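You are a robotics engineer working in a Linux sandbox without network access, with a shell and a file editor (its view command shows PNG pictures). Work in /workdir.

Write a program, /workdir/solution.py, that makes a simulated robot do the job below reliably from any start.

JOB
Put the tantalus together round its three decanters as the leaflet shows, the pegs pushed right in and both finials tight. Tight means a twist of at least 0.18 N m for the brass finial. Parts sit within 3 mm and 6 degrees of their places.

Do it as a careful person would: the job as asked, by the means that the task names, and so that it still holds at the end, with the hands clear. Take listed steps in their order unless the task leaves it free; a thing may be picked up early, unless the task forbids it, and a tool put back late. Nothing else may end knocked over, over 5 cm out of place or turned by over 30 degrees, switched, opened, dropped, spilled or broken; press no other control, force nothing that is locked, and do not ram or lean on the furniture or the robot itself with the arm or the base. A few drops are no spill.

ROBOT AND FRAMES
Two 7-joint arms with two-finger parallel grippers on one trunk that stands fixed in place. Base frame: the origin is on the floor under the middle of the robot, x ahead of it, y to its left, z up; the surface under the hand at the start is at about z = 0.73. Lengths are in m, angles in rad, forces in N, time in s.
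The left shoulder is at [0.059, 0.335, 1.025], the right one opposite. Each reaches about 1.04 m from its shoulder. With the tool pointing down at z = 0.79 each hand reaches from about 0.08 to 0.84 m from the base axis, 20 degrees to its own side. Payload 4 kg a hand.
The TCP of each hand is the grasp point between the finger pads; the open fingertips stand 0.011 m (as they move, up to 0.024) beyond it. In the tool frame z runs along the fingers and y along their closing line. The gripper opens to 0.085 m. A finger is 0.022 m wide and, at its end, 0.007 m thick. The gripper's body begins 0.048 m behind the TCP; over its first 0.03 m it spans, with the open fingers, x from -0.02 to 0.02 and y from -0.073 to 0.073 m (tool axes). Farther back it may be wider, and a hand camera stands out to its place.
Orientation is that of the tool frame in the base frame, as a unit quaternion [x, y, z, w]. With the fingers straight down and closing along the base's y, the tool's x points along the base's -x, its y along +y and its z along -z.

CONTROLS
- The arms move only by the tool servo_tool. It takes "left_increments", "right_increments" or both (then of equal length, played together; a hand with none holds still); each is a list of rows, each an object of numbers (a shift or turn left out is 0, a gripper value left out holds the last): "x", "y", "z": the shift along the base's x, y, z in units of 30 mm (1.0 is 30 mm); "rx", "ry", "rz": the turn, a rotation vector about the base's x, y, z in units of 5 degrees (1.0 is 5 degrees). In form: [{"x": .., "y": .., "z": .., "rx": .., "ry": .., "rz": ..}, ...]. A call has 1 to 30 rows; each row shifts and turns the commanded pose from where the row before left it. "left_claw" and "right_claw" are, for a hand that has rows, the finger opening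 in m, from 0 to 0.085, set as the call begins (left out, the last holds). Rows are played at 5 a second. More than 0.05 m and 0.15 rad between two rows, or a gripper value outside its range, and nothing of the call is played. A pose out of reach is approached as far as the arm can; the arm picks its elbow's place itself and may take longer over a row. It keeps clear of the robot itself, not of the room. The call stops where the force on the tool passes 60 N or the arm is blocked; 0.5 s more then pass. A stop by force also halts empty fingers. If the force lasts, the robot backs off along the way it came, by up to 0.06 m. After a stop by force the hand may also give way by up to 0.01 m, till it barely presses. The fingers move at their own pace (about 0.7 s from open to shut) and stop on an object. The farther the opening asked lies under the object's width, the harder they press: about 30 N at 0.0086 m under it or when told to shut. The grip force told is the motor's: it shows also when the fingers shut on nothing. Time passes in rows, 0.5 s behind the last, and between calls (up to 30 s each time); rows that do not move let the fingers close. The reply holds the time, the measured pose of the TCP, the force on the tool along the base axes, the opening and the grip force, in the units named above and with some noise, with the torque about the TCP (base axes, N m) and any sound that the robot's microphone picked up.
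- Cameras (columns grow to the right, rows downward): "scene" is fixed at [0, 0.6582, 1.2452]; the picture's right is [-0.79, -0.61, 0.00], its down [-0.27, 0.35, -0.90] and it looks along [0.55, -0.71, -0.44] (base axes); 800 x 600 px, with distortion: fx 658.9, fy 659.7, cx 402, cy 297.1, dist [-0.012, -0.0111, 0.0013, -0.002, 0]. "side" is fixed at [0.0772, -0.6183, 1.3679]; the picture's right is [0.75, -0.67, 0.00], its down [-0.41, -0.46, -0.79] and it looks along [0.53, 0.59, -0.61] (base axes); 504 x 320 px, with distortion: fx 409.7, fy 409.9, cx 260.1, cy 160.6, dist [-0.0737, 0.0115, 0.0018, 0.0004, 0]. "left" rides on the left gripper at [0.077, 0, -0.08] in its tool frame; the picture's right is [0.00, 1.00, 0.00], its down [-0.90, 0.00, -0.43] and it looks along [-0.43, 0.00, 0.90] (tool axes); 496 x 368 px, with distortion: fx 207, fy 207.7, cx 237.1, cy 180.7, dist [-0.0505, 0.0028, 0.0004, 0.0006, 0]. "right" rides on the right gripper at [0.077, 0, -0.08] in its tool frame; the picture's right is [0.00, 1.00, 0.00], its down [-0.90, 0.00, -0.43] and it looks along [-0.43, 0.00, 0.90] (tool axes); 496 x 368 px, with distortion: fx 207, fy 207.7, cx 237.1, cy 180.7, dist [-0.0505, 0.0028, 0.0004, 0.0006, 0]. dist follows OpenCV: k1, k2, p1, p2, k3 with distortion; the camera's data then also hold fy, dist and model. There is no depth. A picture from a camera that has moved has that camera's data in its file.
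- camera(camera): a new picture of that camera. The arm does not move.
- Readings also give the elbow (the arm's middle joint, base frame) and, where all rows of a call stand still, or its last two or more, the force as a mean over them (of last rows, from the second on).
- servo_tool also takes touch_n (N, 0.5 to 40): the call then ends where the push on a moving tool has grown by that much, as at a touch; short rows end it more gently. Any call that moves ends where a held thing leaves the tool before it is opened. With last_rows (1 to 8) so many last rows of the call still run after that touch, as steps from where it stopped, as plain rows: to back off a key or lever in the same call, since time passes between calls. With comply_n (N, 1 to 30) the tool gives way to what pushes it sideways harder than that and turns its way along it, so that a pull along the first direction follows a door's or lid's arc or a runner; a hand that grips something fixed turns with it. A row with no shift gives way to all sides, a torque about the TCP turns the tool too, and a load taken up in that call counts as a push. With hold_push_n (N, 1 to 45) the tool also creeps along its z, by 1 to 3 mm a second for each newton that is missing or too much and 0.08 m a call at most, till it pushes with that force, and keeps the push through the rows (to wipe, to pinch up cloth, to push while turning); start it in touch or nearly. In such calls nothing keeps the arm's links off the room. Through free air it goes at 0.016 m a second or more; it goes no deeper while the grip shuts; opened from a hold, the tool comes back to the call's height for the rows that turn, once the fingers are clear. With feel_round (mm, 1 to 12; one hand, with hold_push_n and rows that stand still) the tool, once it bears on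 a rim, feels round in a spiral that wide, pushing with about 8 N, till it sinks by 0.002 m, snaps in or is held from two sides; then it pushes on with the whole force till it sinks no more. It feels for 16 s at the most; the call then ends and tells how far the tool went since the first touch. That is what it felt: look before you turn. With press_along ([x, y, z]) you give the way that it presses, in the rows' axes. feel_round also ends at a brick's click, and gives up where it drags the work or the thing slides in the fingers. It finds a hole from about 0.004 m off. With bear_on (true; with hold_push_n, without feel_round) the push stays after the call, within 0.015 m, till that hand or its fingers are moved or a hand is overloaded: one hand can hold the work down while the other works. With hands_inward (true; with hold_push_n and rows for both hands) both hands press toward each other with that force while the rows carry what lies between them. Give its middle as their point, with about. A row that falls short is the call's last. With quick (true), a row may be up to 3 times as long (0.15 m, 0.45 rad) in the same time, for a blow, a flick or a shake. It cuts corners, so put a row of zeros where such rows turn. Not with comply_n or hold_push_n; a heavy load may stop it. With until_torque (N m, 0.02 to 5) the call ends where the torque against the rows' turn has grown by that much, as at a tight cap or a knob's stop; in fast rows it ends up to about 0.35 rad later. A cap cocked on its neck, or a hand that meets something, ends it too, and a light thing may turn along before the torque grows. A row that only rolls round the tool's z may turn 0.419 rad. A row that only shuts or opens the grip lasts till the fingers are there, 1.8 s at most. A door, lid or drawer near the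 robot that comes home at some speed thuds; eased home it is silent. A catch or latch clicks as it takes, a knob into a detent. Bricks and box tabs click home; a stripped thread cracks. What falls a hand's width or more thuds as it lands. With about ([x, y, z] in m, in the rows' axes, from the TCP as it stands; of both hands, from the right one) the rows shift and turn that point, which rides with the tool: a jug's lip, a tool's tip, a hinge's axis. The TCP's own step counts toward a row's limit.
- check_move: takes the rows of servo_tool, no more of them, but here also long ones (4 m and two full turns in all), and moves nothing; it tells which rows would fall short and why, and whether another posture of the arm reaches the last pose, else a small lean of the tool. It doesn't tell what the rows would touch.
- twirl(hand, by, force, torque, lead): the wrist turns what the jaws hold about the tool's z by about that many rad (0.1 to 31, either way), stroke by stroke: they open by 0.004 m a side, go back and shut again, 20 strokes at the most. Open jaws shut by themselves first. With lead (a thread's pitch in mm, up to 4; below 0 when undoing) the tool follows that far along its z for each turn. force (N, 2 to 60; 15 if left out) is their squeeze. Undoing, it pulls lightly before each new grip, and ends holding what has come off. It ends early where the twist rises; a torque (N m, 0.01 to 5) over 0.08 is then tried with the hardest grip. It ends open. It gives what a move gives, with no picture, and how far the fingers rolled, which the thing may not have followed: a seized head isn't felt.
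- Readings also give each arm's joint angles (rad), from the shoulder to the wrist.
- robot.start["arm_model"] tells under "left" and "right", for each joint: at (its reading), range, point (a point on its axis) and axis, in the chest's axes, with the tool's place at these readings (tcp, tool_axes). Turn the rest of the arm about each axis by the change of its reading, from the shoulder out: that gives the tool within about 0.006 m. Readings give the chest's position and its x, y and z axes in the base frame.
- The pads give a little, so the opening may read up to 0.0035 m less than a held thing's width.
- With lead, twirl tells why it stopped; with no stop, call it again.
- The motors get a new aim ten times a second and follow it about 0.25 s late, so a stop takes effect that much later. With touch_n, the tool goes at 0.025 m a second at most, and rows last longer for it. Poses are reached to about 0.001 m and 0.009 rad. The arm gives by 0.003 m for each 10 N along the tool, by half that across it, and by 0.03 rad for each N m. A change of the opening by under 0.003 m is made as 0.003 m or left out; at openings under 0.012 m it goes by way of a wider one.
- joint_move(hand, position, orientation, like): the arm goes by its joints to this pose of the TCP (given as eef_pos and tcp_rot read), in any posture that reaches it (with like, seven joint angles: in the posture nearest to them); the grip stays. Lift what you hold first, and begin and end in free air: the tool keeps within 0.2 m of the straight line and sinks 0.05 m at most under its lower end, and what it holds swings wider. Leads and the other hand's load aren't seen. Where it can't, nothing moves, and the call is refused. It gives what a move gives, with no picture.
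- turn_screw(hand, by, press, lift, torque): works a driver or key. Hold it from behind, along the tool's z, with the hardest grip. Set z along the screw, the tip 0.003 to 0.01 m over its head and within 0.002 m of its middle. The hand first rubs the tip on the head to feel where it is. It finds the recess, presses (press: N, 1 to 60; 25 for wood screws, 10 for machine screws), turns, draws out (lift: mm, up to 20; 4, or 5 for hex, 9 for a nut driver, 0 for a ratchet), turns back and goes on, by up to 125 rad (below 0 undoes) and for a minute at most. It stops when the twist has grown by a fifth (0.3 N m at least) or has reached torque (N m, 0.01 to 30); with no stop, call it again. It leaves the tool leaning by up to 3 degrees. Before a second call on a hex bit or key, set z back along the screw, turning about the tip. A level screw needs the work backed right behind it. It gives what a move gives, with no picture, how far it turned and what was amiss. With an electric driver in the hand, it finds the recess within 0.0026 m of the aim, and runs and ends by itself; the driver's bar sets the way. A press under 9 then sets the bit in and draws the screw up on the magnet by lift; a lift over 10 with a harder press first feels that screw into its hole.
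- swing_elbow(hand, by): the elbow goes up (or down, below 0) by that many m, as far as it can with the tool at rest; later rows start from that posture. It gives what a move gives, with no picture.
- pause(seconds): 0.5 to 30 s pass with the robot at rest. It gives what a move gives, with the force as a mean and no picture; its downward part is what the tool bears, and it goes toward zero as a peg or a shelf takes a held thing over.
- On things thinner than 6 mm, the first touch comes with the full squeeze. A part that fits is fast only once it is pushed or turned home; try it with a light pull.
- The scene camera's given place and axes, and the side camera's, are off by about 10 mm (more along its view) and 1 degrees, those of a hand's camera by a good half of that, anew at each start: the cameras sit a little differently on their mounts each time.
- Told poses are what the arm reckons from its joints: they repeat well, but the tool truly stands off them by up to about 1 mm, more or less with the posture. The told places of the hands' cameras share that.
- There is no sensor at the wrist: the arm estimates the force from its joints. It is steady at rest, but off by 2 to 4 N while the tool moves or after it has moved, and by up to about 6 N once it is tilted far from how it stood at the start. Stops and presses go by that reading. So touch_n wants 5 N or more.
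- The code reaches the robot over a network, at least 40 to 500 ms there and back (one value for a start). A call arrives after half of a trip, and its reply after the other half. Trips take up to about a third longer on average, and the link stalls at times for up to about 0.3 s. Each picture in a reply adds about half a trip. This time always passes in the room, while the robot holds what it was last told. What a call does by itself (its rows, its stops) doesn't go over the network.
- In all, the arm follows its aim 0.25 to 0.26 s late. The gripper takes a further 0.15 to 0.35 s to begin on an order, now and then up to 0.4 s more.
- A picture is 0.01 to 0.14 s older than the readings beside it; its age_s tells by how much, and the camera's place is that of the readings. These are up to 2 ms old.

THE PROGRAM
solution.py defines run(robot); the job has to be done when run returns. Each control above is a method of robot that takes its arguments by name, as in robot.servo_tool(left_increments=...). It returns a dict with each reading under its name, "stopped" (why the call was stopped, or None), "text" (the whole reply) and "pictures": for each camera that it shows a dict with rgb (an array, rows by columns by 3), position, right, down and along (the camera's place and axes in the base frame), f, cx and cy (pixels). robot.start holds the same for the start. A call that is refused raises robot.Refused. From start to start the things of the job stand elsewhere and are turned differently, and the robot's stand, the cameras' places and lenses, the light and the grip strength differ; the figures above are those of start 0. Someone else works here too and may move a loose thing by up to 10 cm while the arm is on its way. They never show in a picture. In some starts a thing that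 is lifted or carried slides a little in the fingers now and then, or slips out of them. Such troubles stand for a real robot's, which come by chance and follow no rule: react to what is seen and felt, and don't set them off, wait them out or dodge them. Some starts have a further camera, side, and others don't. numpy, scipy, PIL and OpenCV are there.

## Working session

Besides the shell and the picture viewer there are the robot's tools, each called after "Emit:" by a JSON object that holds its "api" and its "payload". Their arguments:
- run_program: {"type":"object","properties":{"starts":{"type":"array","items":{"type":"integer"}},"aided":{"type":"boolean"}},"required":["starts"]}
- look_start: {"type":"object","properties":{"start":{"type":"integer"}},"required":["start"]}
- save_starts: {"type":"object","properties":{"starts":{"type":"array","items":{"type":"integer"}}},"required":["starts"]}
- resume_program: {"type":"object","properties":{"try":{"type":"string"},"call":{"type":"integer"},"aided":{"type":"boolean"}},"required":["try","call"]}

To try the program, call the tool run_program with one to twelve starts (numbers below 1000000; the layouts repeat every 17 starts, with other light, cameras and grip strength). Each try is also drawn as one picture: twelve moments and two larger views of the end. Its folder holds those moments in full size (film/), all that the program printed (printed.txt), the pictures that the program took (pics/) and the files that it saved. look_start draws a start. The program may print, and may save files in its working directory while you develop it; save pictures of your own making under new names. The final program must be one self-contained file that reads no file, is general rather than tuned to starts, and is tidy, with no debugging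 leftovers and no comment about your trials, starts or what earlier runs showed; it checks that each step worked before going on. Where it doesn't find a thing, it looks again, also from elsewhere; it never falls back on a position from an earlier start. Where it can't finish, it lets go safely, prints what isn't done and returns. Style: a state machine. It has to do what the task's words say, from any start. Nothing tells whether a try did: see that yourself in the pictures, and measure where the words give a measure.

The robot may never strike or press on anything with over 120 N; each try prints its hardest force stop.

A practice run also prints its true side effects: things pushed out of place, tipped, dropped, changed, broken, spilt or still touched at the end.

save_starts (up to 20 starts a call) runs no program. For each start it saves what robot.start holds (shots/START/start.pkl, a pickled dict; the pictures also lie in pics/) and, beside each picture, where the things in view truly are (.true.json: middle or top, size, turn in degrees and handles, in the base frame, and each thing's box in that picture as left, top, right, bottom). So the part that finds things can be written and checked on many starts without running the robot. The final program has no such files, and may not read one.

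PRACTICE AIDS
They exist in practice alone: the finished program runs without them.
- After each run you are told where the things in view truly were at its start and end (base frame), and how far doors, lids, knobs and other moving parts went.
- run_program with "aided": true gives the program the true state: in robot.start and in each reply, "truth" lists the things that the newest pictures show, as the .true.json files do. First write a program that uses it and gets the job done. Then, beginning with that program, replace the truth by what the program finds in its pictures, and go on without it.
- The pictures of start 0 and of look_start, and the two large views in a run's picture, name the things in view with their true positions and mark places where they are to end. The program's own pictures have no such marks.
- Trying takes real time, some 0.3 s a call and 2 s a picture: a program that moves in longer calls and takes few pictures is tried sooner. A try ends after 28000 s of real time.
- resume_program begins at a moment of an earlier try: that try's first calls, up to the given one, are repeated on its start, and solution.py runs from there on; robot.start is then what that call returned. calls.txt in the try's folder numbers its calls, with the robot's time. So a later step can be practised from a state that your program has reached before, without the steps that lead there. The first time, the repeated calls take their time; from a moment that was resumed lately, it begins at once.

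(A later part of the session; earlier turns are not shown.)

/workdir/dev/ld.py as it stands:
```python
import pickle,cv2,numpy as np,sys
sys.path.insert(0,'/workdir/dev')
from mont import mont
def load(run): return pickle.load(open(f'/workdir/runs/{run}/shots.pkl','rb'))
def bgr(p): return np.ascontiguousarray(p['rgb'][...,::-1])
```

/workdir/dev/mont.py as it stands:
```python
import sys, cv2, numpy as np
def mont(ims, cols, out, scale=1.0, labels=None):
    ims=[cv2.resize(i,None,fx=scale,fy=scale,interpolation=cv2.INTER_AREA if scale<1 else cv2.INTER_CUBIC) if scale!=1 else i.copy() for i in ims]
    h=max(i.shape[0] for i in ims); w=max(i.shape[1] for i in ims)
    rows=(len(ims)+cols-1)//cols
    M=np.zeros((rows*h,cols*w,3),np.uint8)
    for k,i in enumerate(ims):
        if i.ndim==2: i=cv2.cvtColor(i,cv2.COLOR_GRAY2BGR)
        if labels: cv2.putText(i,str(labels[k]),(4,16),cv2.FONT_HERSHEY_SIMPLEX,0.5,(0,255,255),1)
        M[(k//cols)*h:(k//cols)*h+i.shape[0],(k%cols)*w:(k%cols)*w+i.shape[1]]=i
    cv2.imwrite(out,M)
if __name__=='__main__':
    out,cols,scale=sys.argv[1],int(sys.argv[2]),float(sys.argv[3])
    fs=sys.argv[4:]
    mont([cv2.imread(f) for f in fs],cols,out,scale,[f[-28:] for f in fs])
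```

View /workdir/view/a.png

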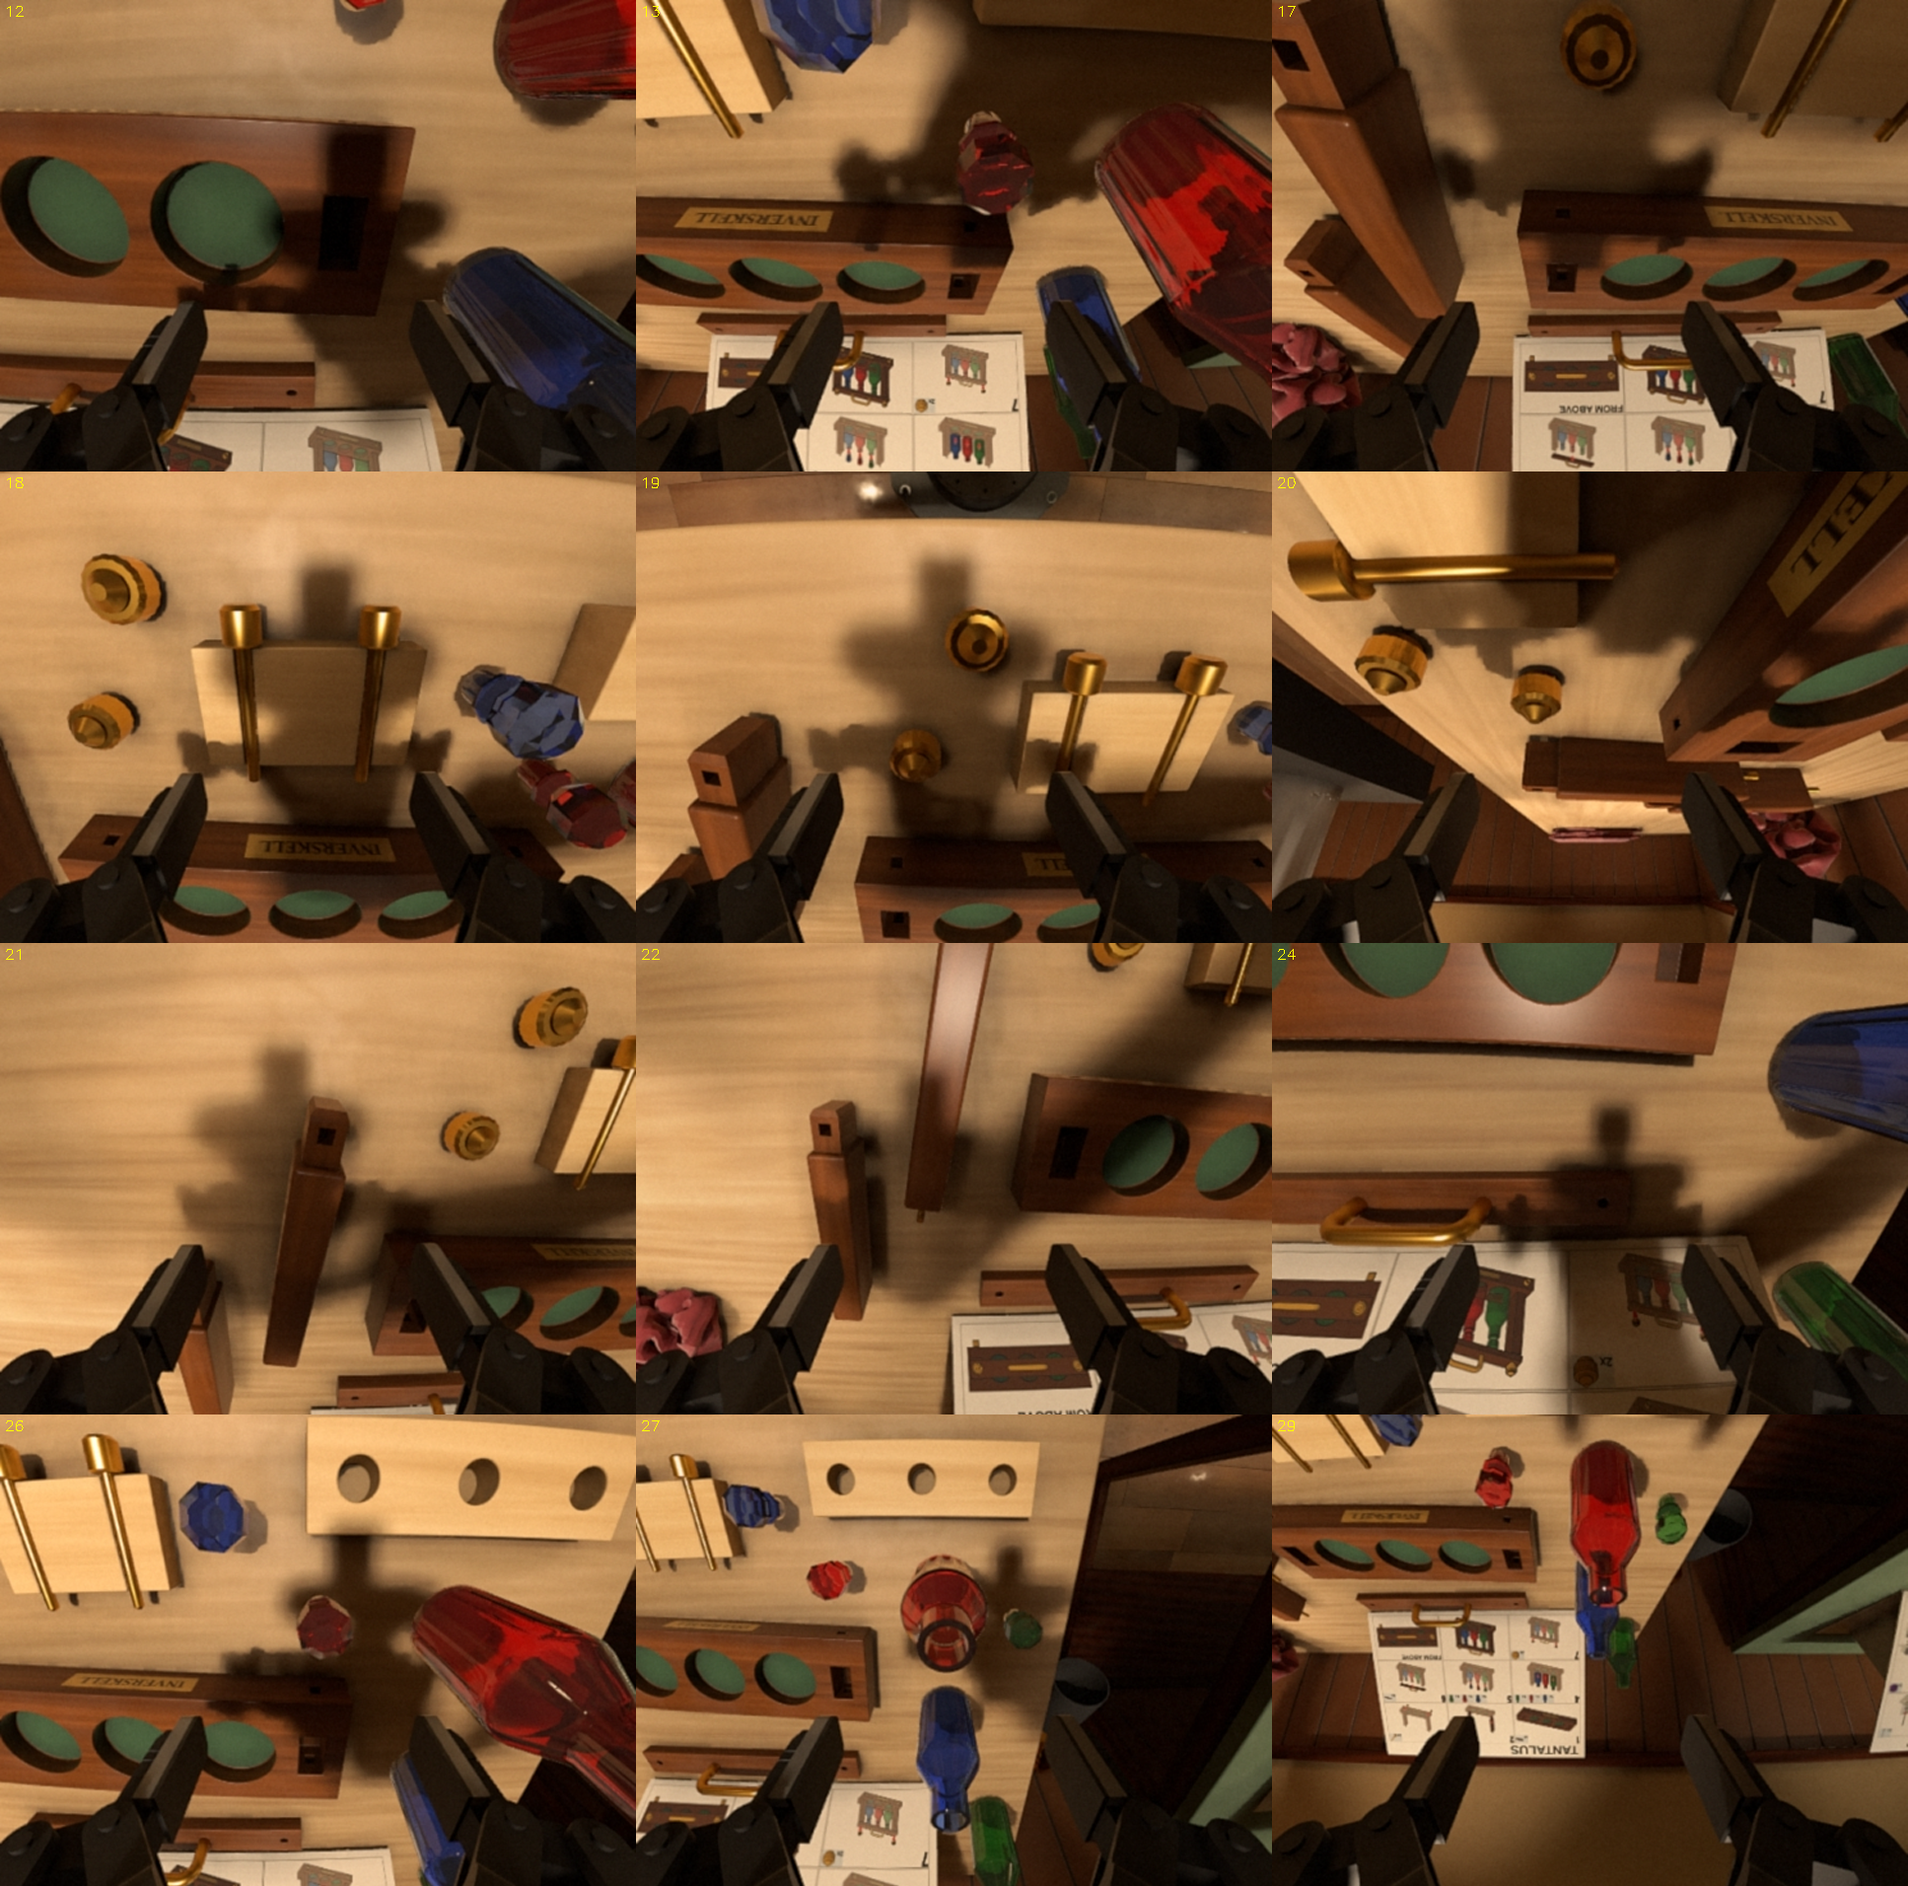

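```bash
cd /workdir; cat > dev/geo.py <<'EOF'
"""offline measuring tools"""
import numpy as np, cv2, copy
from scipy.spatial.transform import Rotation as Rot
from scipy.optimize import least_squares
D=np.pi/180
def rot(v): return Rot.from_rotvec(v).as_matrix()
def Rz(a): return rot([0,0,a])
def Ry(a): return rot([0,a,0])
def Rx(a): return rot([a,0,0])
class V:
    def __init__(s,p):
        s.pic=p; s.rgb=p['rgb'].astype(np.float32)
        s.R0=Rot.from_matrix(np.c_[p['right'],p['down'],p['along']]).as_matrix(); s.p0=np.array(p['position'])
        s.f=np.array([p['f'],p['fy']]); s.c=np.array([p['cx'],p['cy']]); s.k=p['dist']
        s.set(np.zeros(6))
    def set(s,m,extra=None):
        s.R=s.R0@rot(m[3:]); s.p=s.p0+s.R0@m[:3]
        if extra is not None:
            s.p=s.p+extra[:3]; s.R=rot(extra[3:])@s.R
    def proj(s,P):
        q=(np.asarray(P)-s.p)@s.R; z=np.maximum(q[...,2],1e-3)
        x,y=q[...,0]/z,q[...,1]/z; r=np.minimum(x*x+y*y,4)
        k1,k2,p1,p2,k3=s.k; g=1+r*(k1+r*(k2+r*k3))
        return np.stack([x*g+2*p1*x*y+p2*(r+2*x*x),y*g+p1*(r+2*y*y)+2*p2*x*y],-1)*s.f+s.c
    def ray(s,uv):
        K=np.array([[s.f[0],0,s.c[0]],[0,s.f[1],s.c[1]],[0,0,1]])
        xy=cv2.undistortPointsIter(np.asarray(uv,float).reshape(-1,1,2),K,np.array(s.k,float),None,None,(3,30,1e-9)).reshape(-1,2)
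        return np.c_[xy,np.ones(len(xy))]@s.R.T
    def onplane(s,uv,z):
        d=s.ray(uv); return s.p+d*((z-s.p[2])/d[:,2])[:,None]
    def ortho(s,o,ex,ey,nx,ny,res):
        u,v=np.meshgrid(np.arange(nx)-nx/2,np.arange(ny)-ny/2)
        P=np.array(o)+u[...,None]*res*np.array(ex)+v[...,None]*res*np.array(ey)
        uv=s.proj(P).astype(np.float32)
        return cv2.remap(s.pic['rgb'],uv[...,0],uv[...,1],cv2.INTER_CUBIC)[...,::-1].copy()
def line(a,b,n,A,B):
    a,b=np.array(a,float),np.array(b,float); t=(np.arange(n)+.5)/n
    T=(b-a)/np.linalg.norm(b-a)
    return np.c_[a+t[:,None]*(b-a),np.tile(np.r_[T,A,B],(n,1))]
def rect(c,ex,ey,hx,hy,nx,ny,hole=False,flat=False):
    c,ex,ey=map(lambda v:np.array(v,float),(c,ex,ey)); n=np.cross(ex,ey); o=[]; s=-1 if hole else 1
    for g in (1,-1):
        o.append(line(c+g*hy*ey-hx*ex*.85,c+g*hy*ey+hx*ex*.85,nx,n,n if flat else s*g*ey))
        o.append(line(c+g*hx*ex-hy*ey*.85,c+g*hx*ex+hy*ey*.85,ny,n,n if flat else s*g*ex))
    return np.vstack(o)
def circle(c,r,n,hole=True):
    a=np.arange(n)*2*np.pi/n; e=np.c_[np.cos(a),np.sin(a),0*a]
    return np.c_[np.array(c)+r*e,np.c_[-e[:,1],e[:,0],0*a],np.tile([0,0,1],(n,1)),-e if hole else e]
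def box(c,h,n):
    o=[];I=np.eye(3)
    for i in range(3):
        j,k=(i+1)%3,(i+2)%3
        for a in (1,-1):
            for b in (1,-1):
                m=np.array(c)+a*h[j]*I[j]+b*h[k]*I[k]
                o.append(line(m-h[i]*I[i]*.92,m+h[i]*I[i]*.92,n[i],a*I[j],b*I[k]))
    return np.vstack(o)
def place(E,R,p):
    return np.c_[E[:,:3]@R.T+p,E[:,3:6]@R.T,E[:,6:9]@R.T,E[:,9:12]@R.T]
def fingermask(uv):
    u,v=uv[:,0],uv[:,1]
    return (v>225)&(u>150-(v-225)*1.6-25)&(u<172)|(v>225)&(u>308)&(u<345+(v-225)*1.6+15)|(v>335)
def search(v,E,rng,silo=False,fm=True,minresp=4):
    P=E[:,:3]; d=v.p-P; d/=np.linalg.norm(d,axis=1)[:,None]
    a=(d*E[:,6:9]).sum(1); b=(d*E[:,9:12]).sum(1)
    uv=v.proj(P); t=v.proj(P+1e-4*E[:,3:6])-uv; tl=np.linalg.norm(t,axis=1); t/=tl[:,None]+1e-12
    n=np.c_[-t[:,1],t[:,0]]
    H,W=v.rgb.shape[:2]
    ok=(np.maximum(a,b)>0.15)&(np.minimum(abs(a),abs(b))>0.08)&(uv[:,0]>5)&(uv[:,0]<W-5)&(uv[:,1]>5)&(uv[:,1]<H-5)&((P-v.p)@v.R[:,2]>0.02)
    if silo: ok&=a*b<0
    if fm: ok&=~fingermask(uv)
    idx=np.where(ok)[0]
    if not len(idx): return idx,np.zeros((0,2)),np.zeros((0,2)),np.zeros(0)
    s=np.arange(-rng-1.5,rng+1.51,0.25)
    prof=0
    for o in (-1,0,1):
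        g=(uv[idx,None]+o*t[idx,None]+s[None,:,None]*n[idx,None]).astype(np.float32)
        prof=prof+cv2.remap(v.rgb,g[...,0],g[...,1],cv2.INTER_CUBIC,borderMode=cv2.BORDER_REPLICATE)/3
    gr=np.linalg.norm(prof[:,8:]-prof[:,:-8],axis=2); ss=s[4:-4]
    k=np.argmax(gr[:,2:-2]*np.exp(-0.5*(ss[2:-2]/rng)**2),1)+2; r=np.arange(len(idx))
    y0,y1,y2=gr[r,k-2],gr[r,k],gr[r,k+2]
    off=ss[k]+0.5*np.clip(0.5*(y0-y2)/np.minimum(y0-2*y1+y2,-1e-6),-1,1)
    good=(y1>minresp)&(y1>=y0)&(y1>=y2)
    return idx[good],(uv[idx]+off[:,None]*n[idx])[good],n[idx][good],np.minimum(y1[good]/25,1)
def fit(views,x0,free,model,setcam,rngs=(12,8,5,3,2,2,1.5),prior=None,**kw):
    """x0: dict name->float; model(x,view)->E; setcam(x,k,view)"""
    x=dict(x0)
    for rng in rngs:
        M=[]
        for k,v in enumerate(views):
            setcam(x,k,v); M.append(search(v,model(x,v),rng,**kw))
        def res(z):
            y=dict(x); y.update(zip(free,z)); o=[]
            for k,v in enumerate(views):
                setcam(y,k,v); i,q,n,w=M[k]
                o.append(((v.proj(model(y,v)[i,:3])-q)*n).sum(1)*w)
            return np.concatenate(o)
        z=np.array([x[f] for f in free])
        for it in range(3):
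            r=res(z); J=np.stack([(res(z+1e-6*e)-r)/1e-6 for e in np.eye(len(z))],1)
            w=1/(1+(r/(0.15*rng+0.1))**2)
            H=J.T@(J*w[:,None])+np.eye(len(z))*1e2; z=z-np.linalg.solve(H,J.T@(w*r))
        x.update(zip(free,z))
    r=res(z); sd=np.sqrt(np.diag(np.linalg.inv(H)))*0.3
    print('n',len(r),'mad px',round(np.median(abs(r))*1.48,3),'inl',round((abs(r)<0.7).mean(),2))
    return x,dict(zip(free,sd)),M
def draw(v,E,sc=2,col=(0,255,255),im=None,M=None):
    if im is None: im=cv2.resize(np.ascontiguousarray(v.pic['rgb'][...,::-1]),None,fx=sc,fy=sc,interpolation=cv2.INTER_CUBIC)
    if E.shape[1]>3:
        d=v.p-E[:,:3]; ok=np.maximum((d*E[:,6:9]).sum(1),(d*E[:,9:12]).sum(1))>0; E=E[ok]
    for u in (v.proj(E[:,:3])+.5)*sc-.5:
        if abs(u).max()<1e4: cv2.circle(im,(int(round(u[0]*8)),int(round(u[1]*8))),6,col,-1,cv2.LINE_AA,3)
    return im
EOF
cat > dev/m1.py <<'EOF'
import sys; sys.path.insert(0,'dev')
from ld import *; from geo import *
S=load('003_start0'); Vs=[V(s) for s in S]
def plinth(x,v=None):
    o=[box([0,0,x['H']/2],[x['L']/2,x['W']/2,x['H']/2],[30,12,3])]
    for i in (-1,0,1): o.append(circle([i*x['pitch'],0,x['H']],x['pr'],24))
    for i in (-1,1):
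        o.append(rect([i*x['mx'],0,x['H']],[1,0,0],[0,1,0],x['mw']/2,x['ml']/2,4,7,hole=True))
        o.append(rect([i*x['hx'],-x['W']/2,x['hz']],[1,0,0],[0,0,1],x['hw']/2,x['hw']/2,2,2,hole=True))
    o.append(rect([0,-x['W']/2,x['nz']],[1,0,0],[0,0,1],x['nl']/2,x['nh']/2,10,3,flat=True))
    return place(np.vstack(o),Rz(x['yaw']),[x['x'],x['y'],x['z']])
x=dict(x=.528,y=-.004,z=.73,yaw=-93*D,L=.304,W=.095,H=.034,pitch=.072,pr=.031,mx=.128,mw=.02,ml=.04,hx=.128,hz=.017,hw=.007,nz=.017,nl=.09,nh=.018)
M6=[f'm{i}' for i in range(6)]
x.update({m:0. for m in M6})
def setcam(x,k,v): v.set(np.array([x[m] for m in M6]))
vs=Vs[:12]
x,sd,M=fit(vs,x,['x','y','yaw']+M6,plinth,setcam,rngs=(12,8,6,4))
x,sd,M=fit(vs,x,['x','y','z','yaw','pitch','pr','mx','mw','ml','nl','nh','nz']+M6,plinth,setcam,rngs=(4,3,2))
vs=Vs[:20]
x,sd,M=fit(vs,x,list(x),plinth,setcam,rngs=(4,3,2,1.5,1.5))
for k in x: print(k,round(x[k]*1e3,2),round(sd[k]*1e3,2),end=' | ')
pickle.dump(x,open('dev/x_plinth.pkl','wb'))
mont([draw(Vs[i],plinth(x)) for i in (1,9,12,17)],2,'view/a.png')
EOF
time python3 dev/m1.py
```

```text
n 2085 mad px 0.551 inl 0.75
n 2021 mad px 0.227 inl 0.95
n 2853 mad px 0.216 inl 0.97
x 527.76 0.02 | y -3.67 0.02 | z 730.93 0.06 | yaw -1624.04 0.17 | L 303.32 0.05 | W 94.43 0.04 | H 32.6 0.05 | pitch 71.83 0.02 | pr 30.24 0.01 | mx 127.86 0.02 | mw 18.94 0.04 | ml 36.96 0.06 | hx 127.61 0.1 | hz 18.68 0.09 | hw 7.17 0.13 | nz 16.78 0.06 | nl 90.3 0.11 | nh 16.4 0.08 | m0 -2.17 0.04 | m1 -2.91 0.05 | m2 7.77 0.04 | m3 3.54 0.17 | m4 4.92 0.16 | m5 0.44 0.11 | 
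real	0m14.223s
user	0m15.644s
sys	0m0.217s
```

View /workdir/view/a.png

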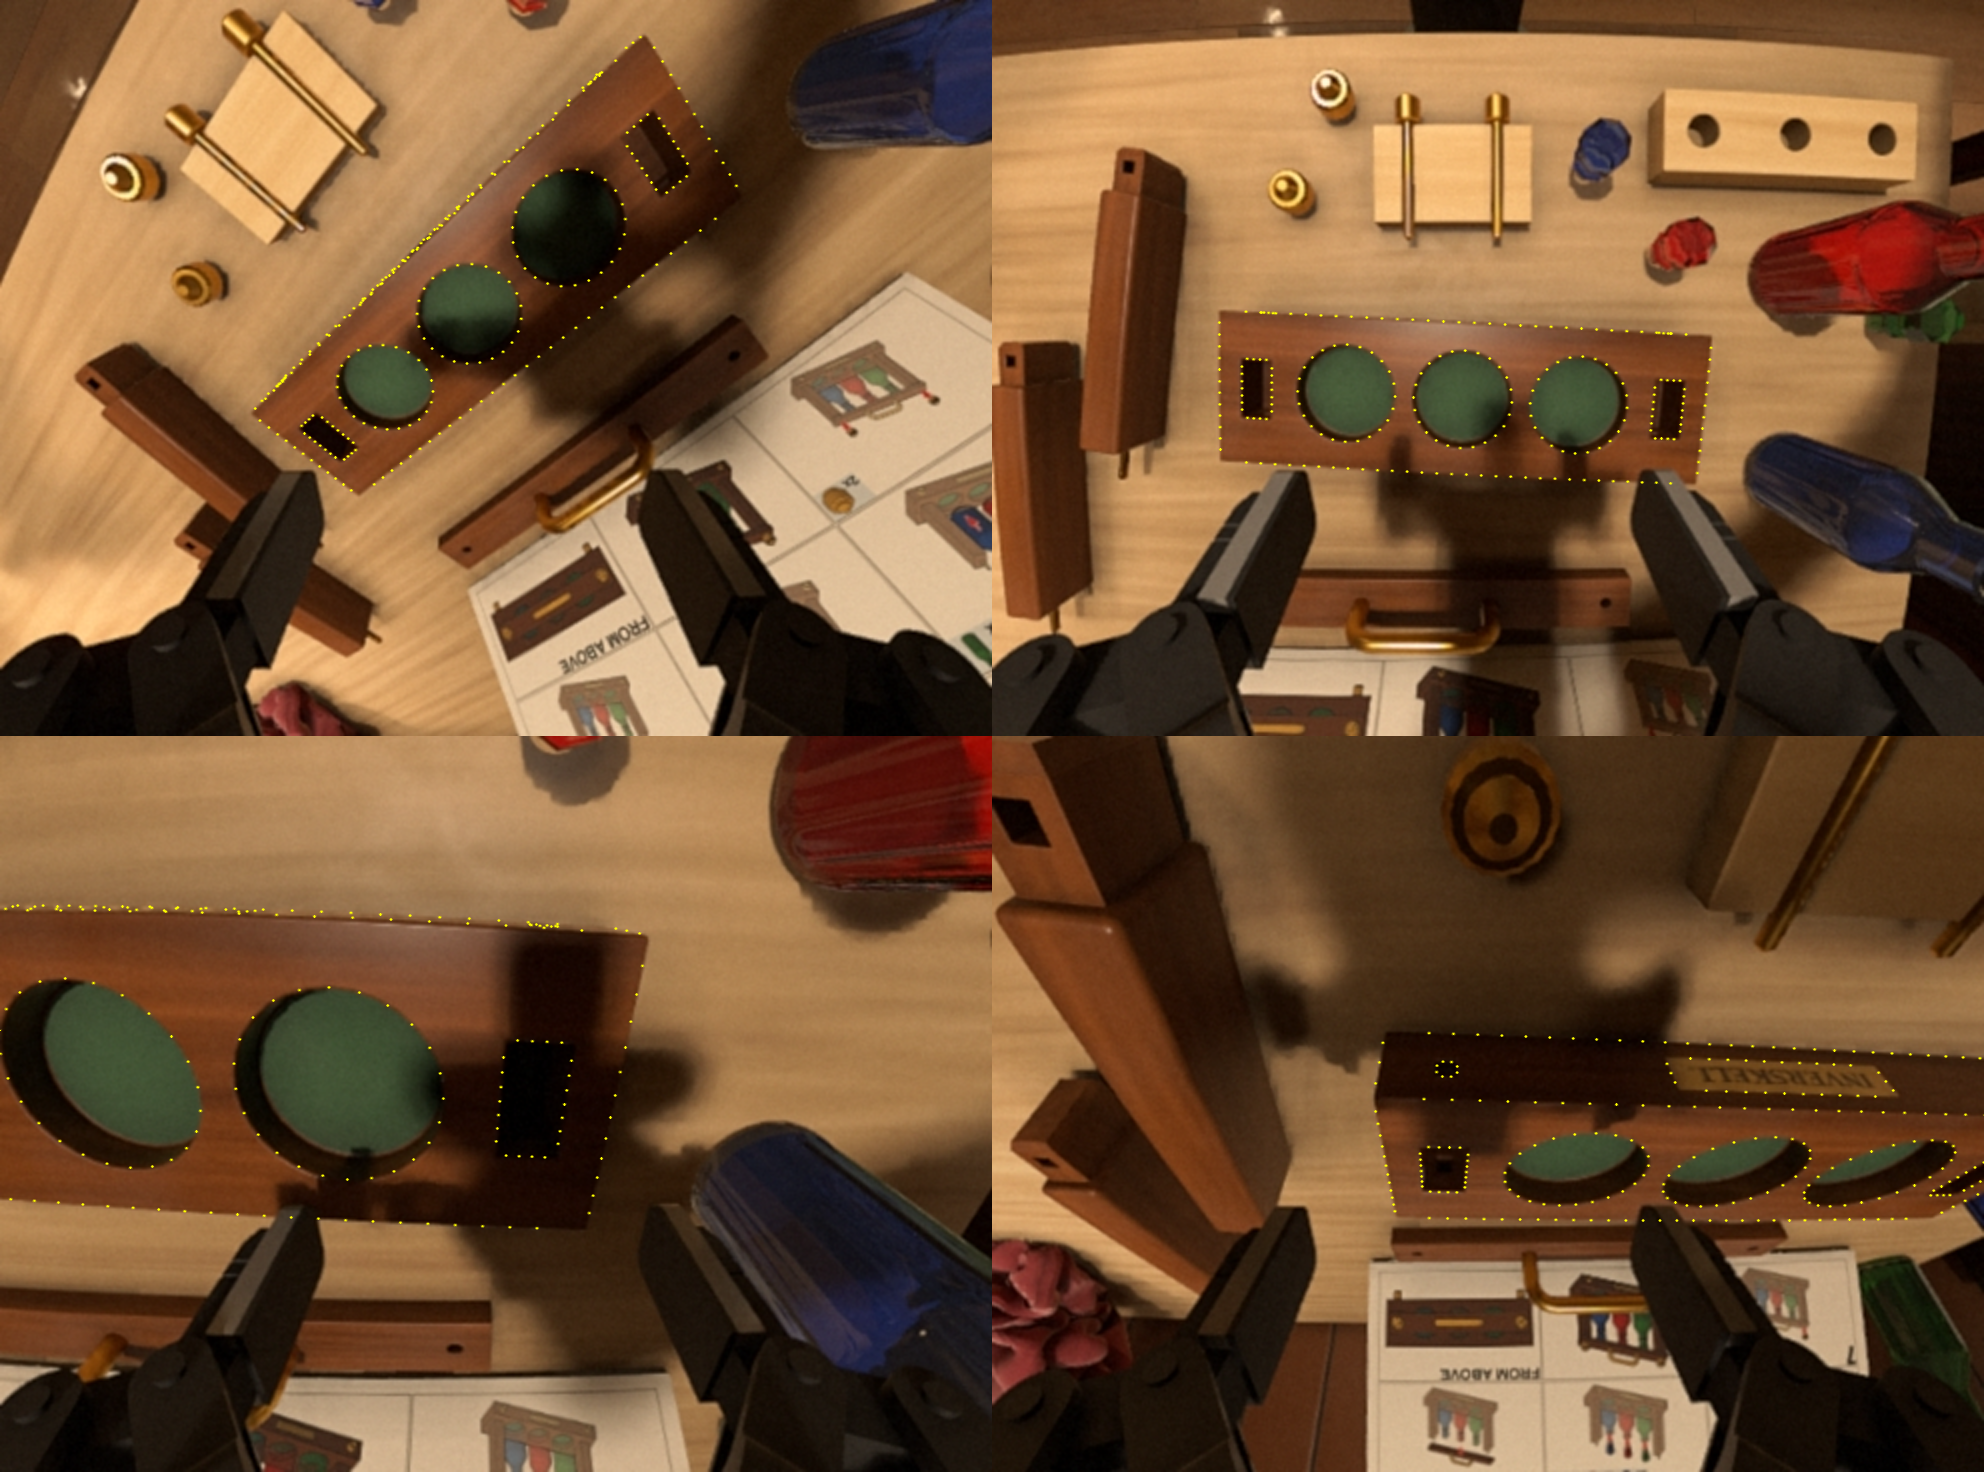

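```bash
cd /workdir; sed -i "s|s.pic=p; s.rgb=p\['rgb'\].astype(np.float32)|s.pic=p; s.rgb=(((p['rgb']/255.)**GAM[0])*255).astype(np.float32)|; s|^D=np.pi/180|D=np.pi/180; GAM=[2.2]|" dev/geo.py
python3 - <<'EOF'
s=open('/workdir/dev/geo.py').read()
s=s.replace("""    gr=np.linalg.norm(prof[:,8:]-prof[:,:-8],axis=2); ss=s[4:-4]
""","""    gr=np.linalg.norm(prof[:,8:]-prof[:,:-8],axis=2); ss=s[4:-4]
    lev=np.maximum(prof.mean((1,2)),0.3)/255
    gr=gr*(lev**(1/GAM[0]-1)/GAM[0])[:,None]
""")
open('/workdir/dev/geo.py','w').write(s)
EOF
time python3 dev/m1.py
```

```text
n 2084 mad px 0.357 inl 0.83
n 1986 mad px 0.2 inl 0.96
n 2855 mad px 0.208 inl 0.98
x 527.7 0.02 | y -3.73 0.02 | z 730.83 0.06 | yaw -1623.98 0.17 | L 303.54 0.05 | W 94.69 0.04 | H 32.89 0.05 | pitch 71.85 0.02 | pr 30.56 0.01 | mx 127.84 0.02 | mw 19.7 0.04 | ml 37.77 0.05 | hx 127.63 0.1 | hz 19.05 0.09 | hw 7.71 0.13 | nz 17.09 0.06 | nl 89.95 0.11 | nh 16.02 0.08 | m0 -2.24 0.04 | m1 -2.92 0.05 | m2 7.61 0.04 | m3 3.44 0.16 | m4 4.98 0.15 | m5 0.37 0.11 | 
real	0m14.162s
user	0m15.724s
sys	0m0.164s
```

```bash
cd /workdir; cat >> dev/geo.py <<'EOF'
def lathe(prof,R,p,v,n=6,rims=()):
    """silhouette samples of a solid of revolution about R[:,2]; prof = [(z,r),...]"""
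    c=R.T@(v.p-np.array(p)); o=[]; rho=np.hypot(c[0],c[1]); ph=np.arctan2(c[1],c[0])
    for (z0,r0),(z1,r1) in zip(prof[:-1],prof[1:]):
        l=np.hypot(z1-z0,r1-r0); nr,nz=(z1-z0)/l,-(r1-r0)/l
        cs=(nr*r0-nz*(c[2]-z0))/(nr*rho+1e-12); vis=abs(cs)<0.95
        for g in (1,-1):
            a=ph+g*np.arccos(np.clip(cs,-1,1)); e=np.array([np.cos(a),np.sin(a),0]); f=np.array([-e[1],e[0],0])
            N=nr*e+[0,0,nz]; A,B=(N+f)/1.41,(N-f)/1.41
            if not vis: A=B=-c/np.linalg.norm(c)
            A0=r0*e+[0,0,z0]; B0=r1*e+[0,0,z1]
            o.append(line(A0*.85+B0*.15,A0*.15+B0*.85,n,A,B))
    for z,r,s in rims:
        E=circle([0,0,z],r,16,hole=False); E[:,6:9]*=s; o.append(E)
    return place(np.vstack(o),R,p)
EOF
cat > dev/m2.py <<'EOF'
import sys; sys.path.insert(0,'dev')
from ld import *; from geo import *
S=load('003_start0'); Vs=[V(s) for s in S]
x=pickle.load(open('dev/x_plinth.pkl','rb')); m=np.array([x[f'm{i}'] for i in range(6)])
for v in Vs: v.set(m)
def nocam(*a): pass
def pr(x,sd): print(' | '.join(f'{k} {x[k]*1e3:.2f}~{sd[k]*1e3:.2f}' for k in sd))
def post(x,v=None):
    o=[box([x['tl']+x['L']/2,0,0],[x['L']/2,x['W']/2,x['H']/2],[20,4,6])]
    t=box([x['tl']/2,0,0],[x['tl']/2,x['tw']/2,x['th']/2],[5,4,6]); o.append(t[t[:,0]<x['tl']*.99])
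    o.append(rect([x['hx'],0,x['th']/2],[1,0,0],[0,1,0],x['hw']/2,x['hw']/2,2,2,hole=True))
    return place(np.vstack(o),Rz(x['yaw']),[x['x'],x['y'],x['z']])
yaw=-9*D
x=dict(x=.481-.1055*np.cos(yaw),y=-.217-.1055*np.sin(yaw),z=.753,yaw=yaw,L=.165,W=.026,H=.046,tl=.026,tw=.018,th=.036,hx=.012,hw=.008)
vs=[Vs[i] for i in (0,1,2,3,5,6,7,9,10,11,17,19,21,22,23)]
x,sd,M=fit(vs,x,list(x),post,nocam,rngs=(5,4,3,2,1.5)); pr(x,sd)
ims=[]
e=Rz(x['yaw'])
for i,z in ((21,.771),(22,.753)):
    c=np.array([x['x'],x['y'],z])+e[:,0]*(0.02 if i==21 else 0.19)
    im=Vs[i].ortho(c,e[:,0],-e[:,1],600,400,1e-4); ims.append(im)
def bar(x,v=None):
    o=[box([0,0,x['H']/2],[x['L']/2,x['W']/2,x['H']/2],[30,6,2])]
    for i in (-1,1): o.append(circle([i*x['hx'],0,x['H']],x['hr'],8))
    return place(np.vstack(o),Rz(x['yaw']),[x['x'],x['y'],x['z']])
xb=dict(x=.679,y=-.031,z=.7305,yaw=-90*D,L=.292,W=.038,H=.014,hx=.128,hr=.0035)
vs=[Vs[i] for i in (0,1,2,3,4,5,6,7,8,9,10,11,24,25)]
xb,sd,M=fit(vs,xb,list(xb),bar,nocam,rngs=(4,3,2,1.5)); pr(xb,sd)
ims.append(Vs[25].ortho([xb['x'],xb['y'],.76],[0,-1,0],[0,0,-1],600,400,2e-4))
def peg(x,v):
    R=Rz(x['yaw'])@Ry(90*D+x['pitch']); p=[x['x'],x['y'],x['z']]
    return np.vstack([lathe([(0,x['R']),(x['h'],x['R'])],R,p,v,4,rims=[(0,x['R'],-1)]),lathe([(x['h'],x['r']),(x['L'],x['r'])],R,p,v,12,rims=[(x['L'],x['r'],1)])])
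xp=dict(x=.341,y=-.038,z=.7465,yaw=0.,pitch=0.,R=.0075,h=.014,r=.003,L=.088)
vs=[Vs[i] for i in (0,1,2,3,5,9,18,19,20,26)]
xp,sd,M=fit(vs,xp,list(xp),peg,nocam,rngs=(3,2,1.5)); pr(xp,sd)
ims.append(Vs[18].ortho([.385,-.038,.7465],[1,0,0],[0,-1,0],600,400,2e-4))
ims.append(Vs[20].ortho([.385,-.038,.7465],[1,0,0],[0,0,-1],600,400,2e-4))
def side(v,p,res):
    d=np.array(p)-v.p; ex=np.cross(d,[0,0,1]); ex/=np.linalg.norm(ex)
    return v.ortho(p,ex,[0,0,-1],600,400,res)
ims.append(side(Vs[20],[.397,-.115,.743],1e-4))
ims.append(side(Vs[30],[.435,.129,.756],2e-4))
ims.append(side(Vs[30],[.447,.221,.7975],4e-4))
ims.append(side(Vs[29],[.447,.221,.7975],4e-4))
for im in ims:
    for k in range(0,600,50): cv2.line(im,(k,0),(k,8 if k%100 else 16),(255,255,0),1); cv2.line(im,(k,196),(k,204),(255,255,0),1)
    for k in range(0,400,50): cv2.line(im,(0,k),(8 if k%100 else 16,k),(255,255,0),1); cv2.line(im,(296,k),(304,k),(255,255,0),1)
ims=[(255*(i/255.)**0.7).astype(np.uint8) for i in ims]
mont(ims,3,'view/a.png')
EOF
time python3 dev/m2.py
```

```text
n 740 mad px 0.293 inl 0.97
x 376.70~0.05 | y -198.99~0.05 | z 752.95~0.05 | yaw -164.91~0.40 | L 161.16~0.17 | W 24.26~0.06 | H 44.31~0.07 | tl 27.38~0.08 | tw 17.90~0.09 | th 35.59~0.10 | hx 11.52~0.07 | hw 8.03~0.07
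n 1265 mad px 0.192 inl 0.99
x 678.26~0.06 | y -30.69~0.04 | z 730.07~0.09 | yaw -1571.73~0.23 | L 292.15~0.12 | W 37.54~0.05 | H 13.12~0.06 | hx 128.28~0.07 | hr 4.10~0.04
n 251 mad px 0.428 inl 0.76
x 341.41~0.09 | y -38.47~0.11 | z 745.21~0.18 | yaw 17.02~1.86 | pitch -26.40~3.08 | R 7.83~0.10 | h 50.33~23.53 | r 3.11~0.03 | L 86.85~0.11
real	0m4.857s
user	0m4.913s
sys	0m0.164s
```

View /workdir/view/a.png

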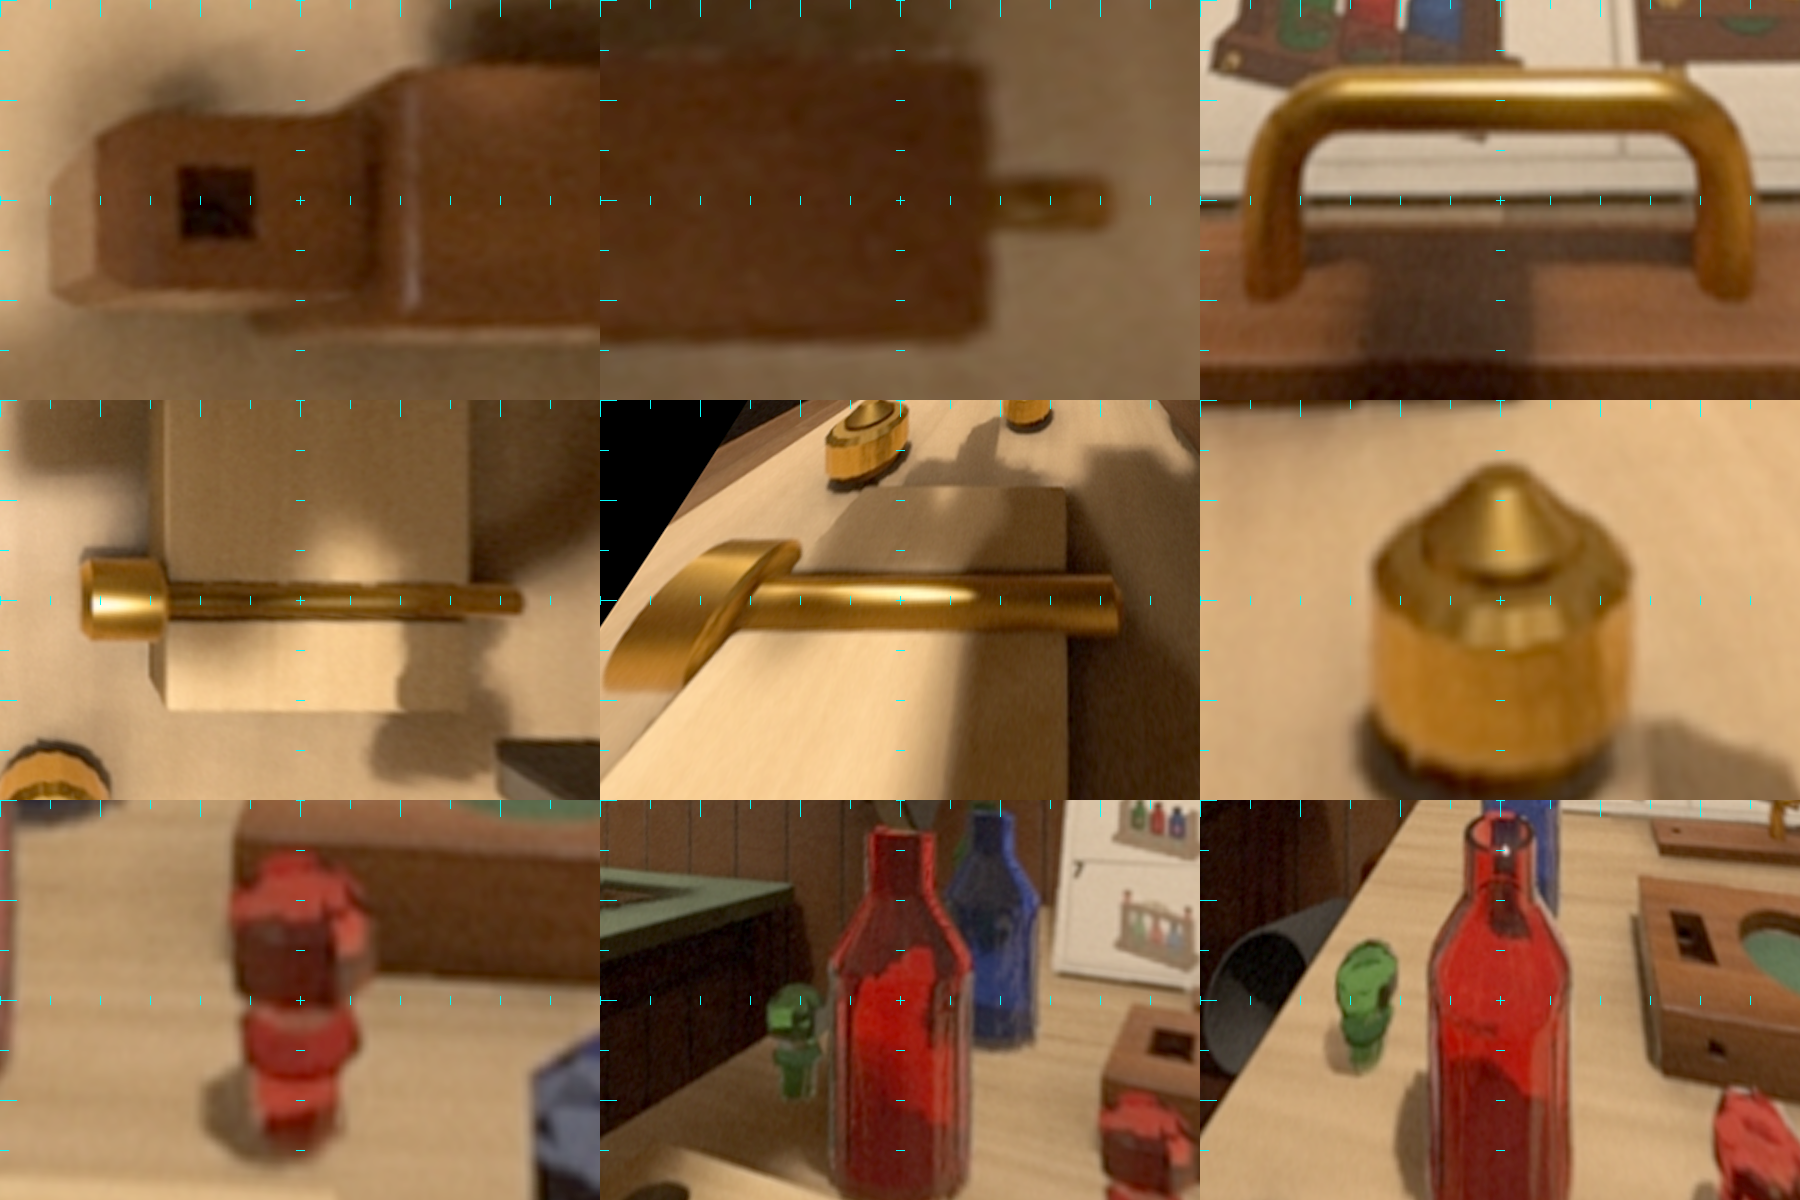

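```bash
cd /workdir; head -14 runs/003_start0/printed.txt | cut -c1-170
```

```text
right t 4.2 err mm [1.1 1.5 0.5] deg [0. 0. 0.] F [0.7, -0.4, 0.2] w 0.0852 q [-1.607, 0.653, -1.653, 1.662, 0.651, 1.55, 3.058]
left t 6.6 err mm [-0.4 -0.2 -0.6] deg [0. 0. 0.] F [-0.8, 0.7, 1.1] w 0.0852 q [0.335, 0.801, -0.572, 1.187, 0.419, 1.267, 2.253]
left t 9.1 err mm [ 0.7  0.2 -0.1] deg [-0.15 -0.06 -0.13] F [0.1, 1.4, 0.3] w 0.0852 q [0.26, 0.848, -0.756, 1.182, 0.559, 1.309, 2.955]
left t 11.3 err mm [-0.3  0.5  0. ] deg [ 0.   -0.16 16.26] F [-0.1, -0.2, -0.2] w 0.0852 q [0.176, 1.454, -2.04, 1.18, 1.642, 2.047, 3.061]
left t 12.2 err mm [-1.7  0.5  0.1] deg [ 5.000e-02 -1.100e-01  6.085e+01] F [-0.3, 0.7, -0.4] w 0.0852 q [0.176, 1.452, -2.037, 1.187, 1.639, 2.047, 3.063]
left t 13.1 err mm [-3.3  0.7  0.2] deg [  0.    -0.13 105.85] F [0.4, 0.7, -0.1] w 0.0852 q [0.175, 1.452, -2.037, 1.192, 1.635, 2.047, 3.058]
left t 14.0 err mm [-4.1  1.  -0.7] deg [-0.49 -0.32 15.27] F [1.0, 0.4, 2.0] w 0.0852 q [0.168, 1.456, -2.039, 1.21, 1.635, 2.04, 3.058]
left t 17.3 err mm [ 0.5 -0.4  0.5] deg [0.23 0.34 0.  ] F [-1.1, 0.7, -0.5] w 0.0852 q [0.112, 1.216, -1.583, 1.159, 1.243, 1.726, 1.841]
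left t 19.2 err mm [-1.   0.2  0.1] deg [-0.13  0.09 -0.08] F [-0.3, 0.4, -0.4] w 0.0852 q [0.103, 1.196, -1.552, 1.176, 1.215, 1.693, 1.494]
left t 21.5 err mm [-0.1  0.1  0. ] deg [ 0.11 -0.27  0.03] F [-0.7, -0.1, 0.4] w 0.0852 q [0.094, 1.072, -1.459, 1.7, 1.606, 1.515, 1.358]
left t 24.2 err mm [0.  0.1 0.1] deg [-0.13 -0.08 -0.09] F [1.0, -0.1, 0.2] w 0.0852 q [0.229, 1.272, -1.464, 0.696, 1.002, 1.929, 2.135]
left t 26.5 err mm [1.  0.1 0.1] deg [-0.02  0.2   0.3 ] F [1.5, 2.0, 1.1] w 0.0852 q [-0.283, 1.286, -1.667, 1.529, 1.129, 1.175, 1.885]
left t 29.4 err mm [-0.2 -0.   0.3] deg [-0.09  0.33  0.09] F [0.8, 0.3, -1.4] w 0.0852 q [0.572, 1.183, -0.967, 0.646, 1.119, 2.016, 2.107]
left t 31.1 err mm [ 0.   1.1 -0.1] deg [ 0.23 -0.23  0.11] F [0.2, 2.0, 0.6] w 0.0852 q [-0.133, 1.061, -1.255, 1.36, 1.005, 1.408, 2.044]
```

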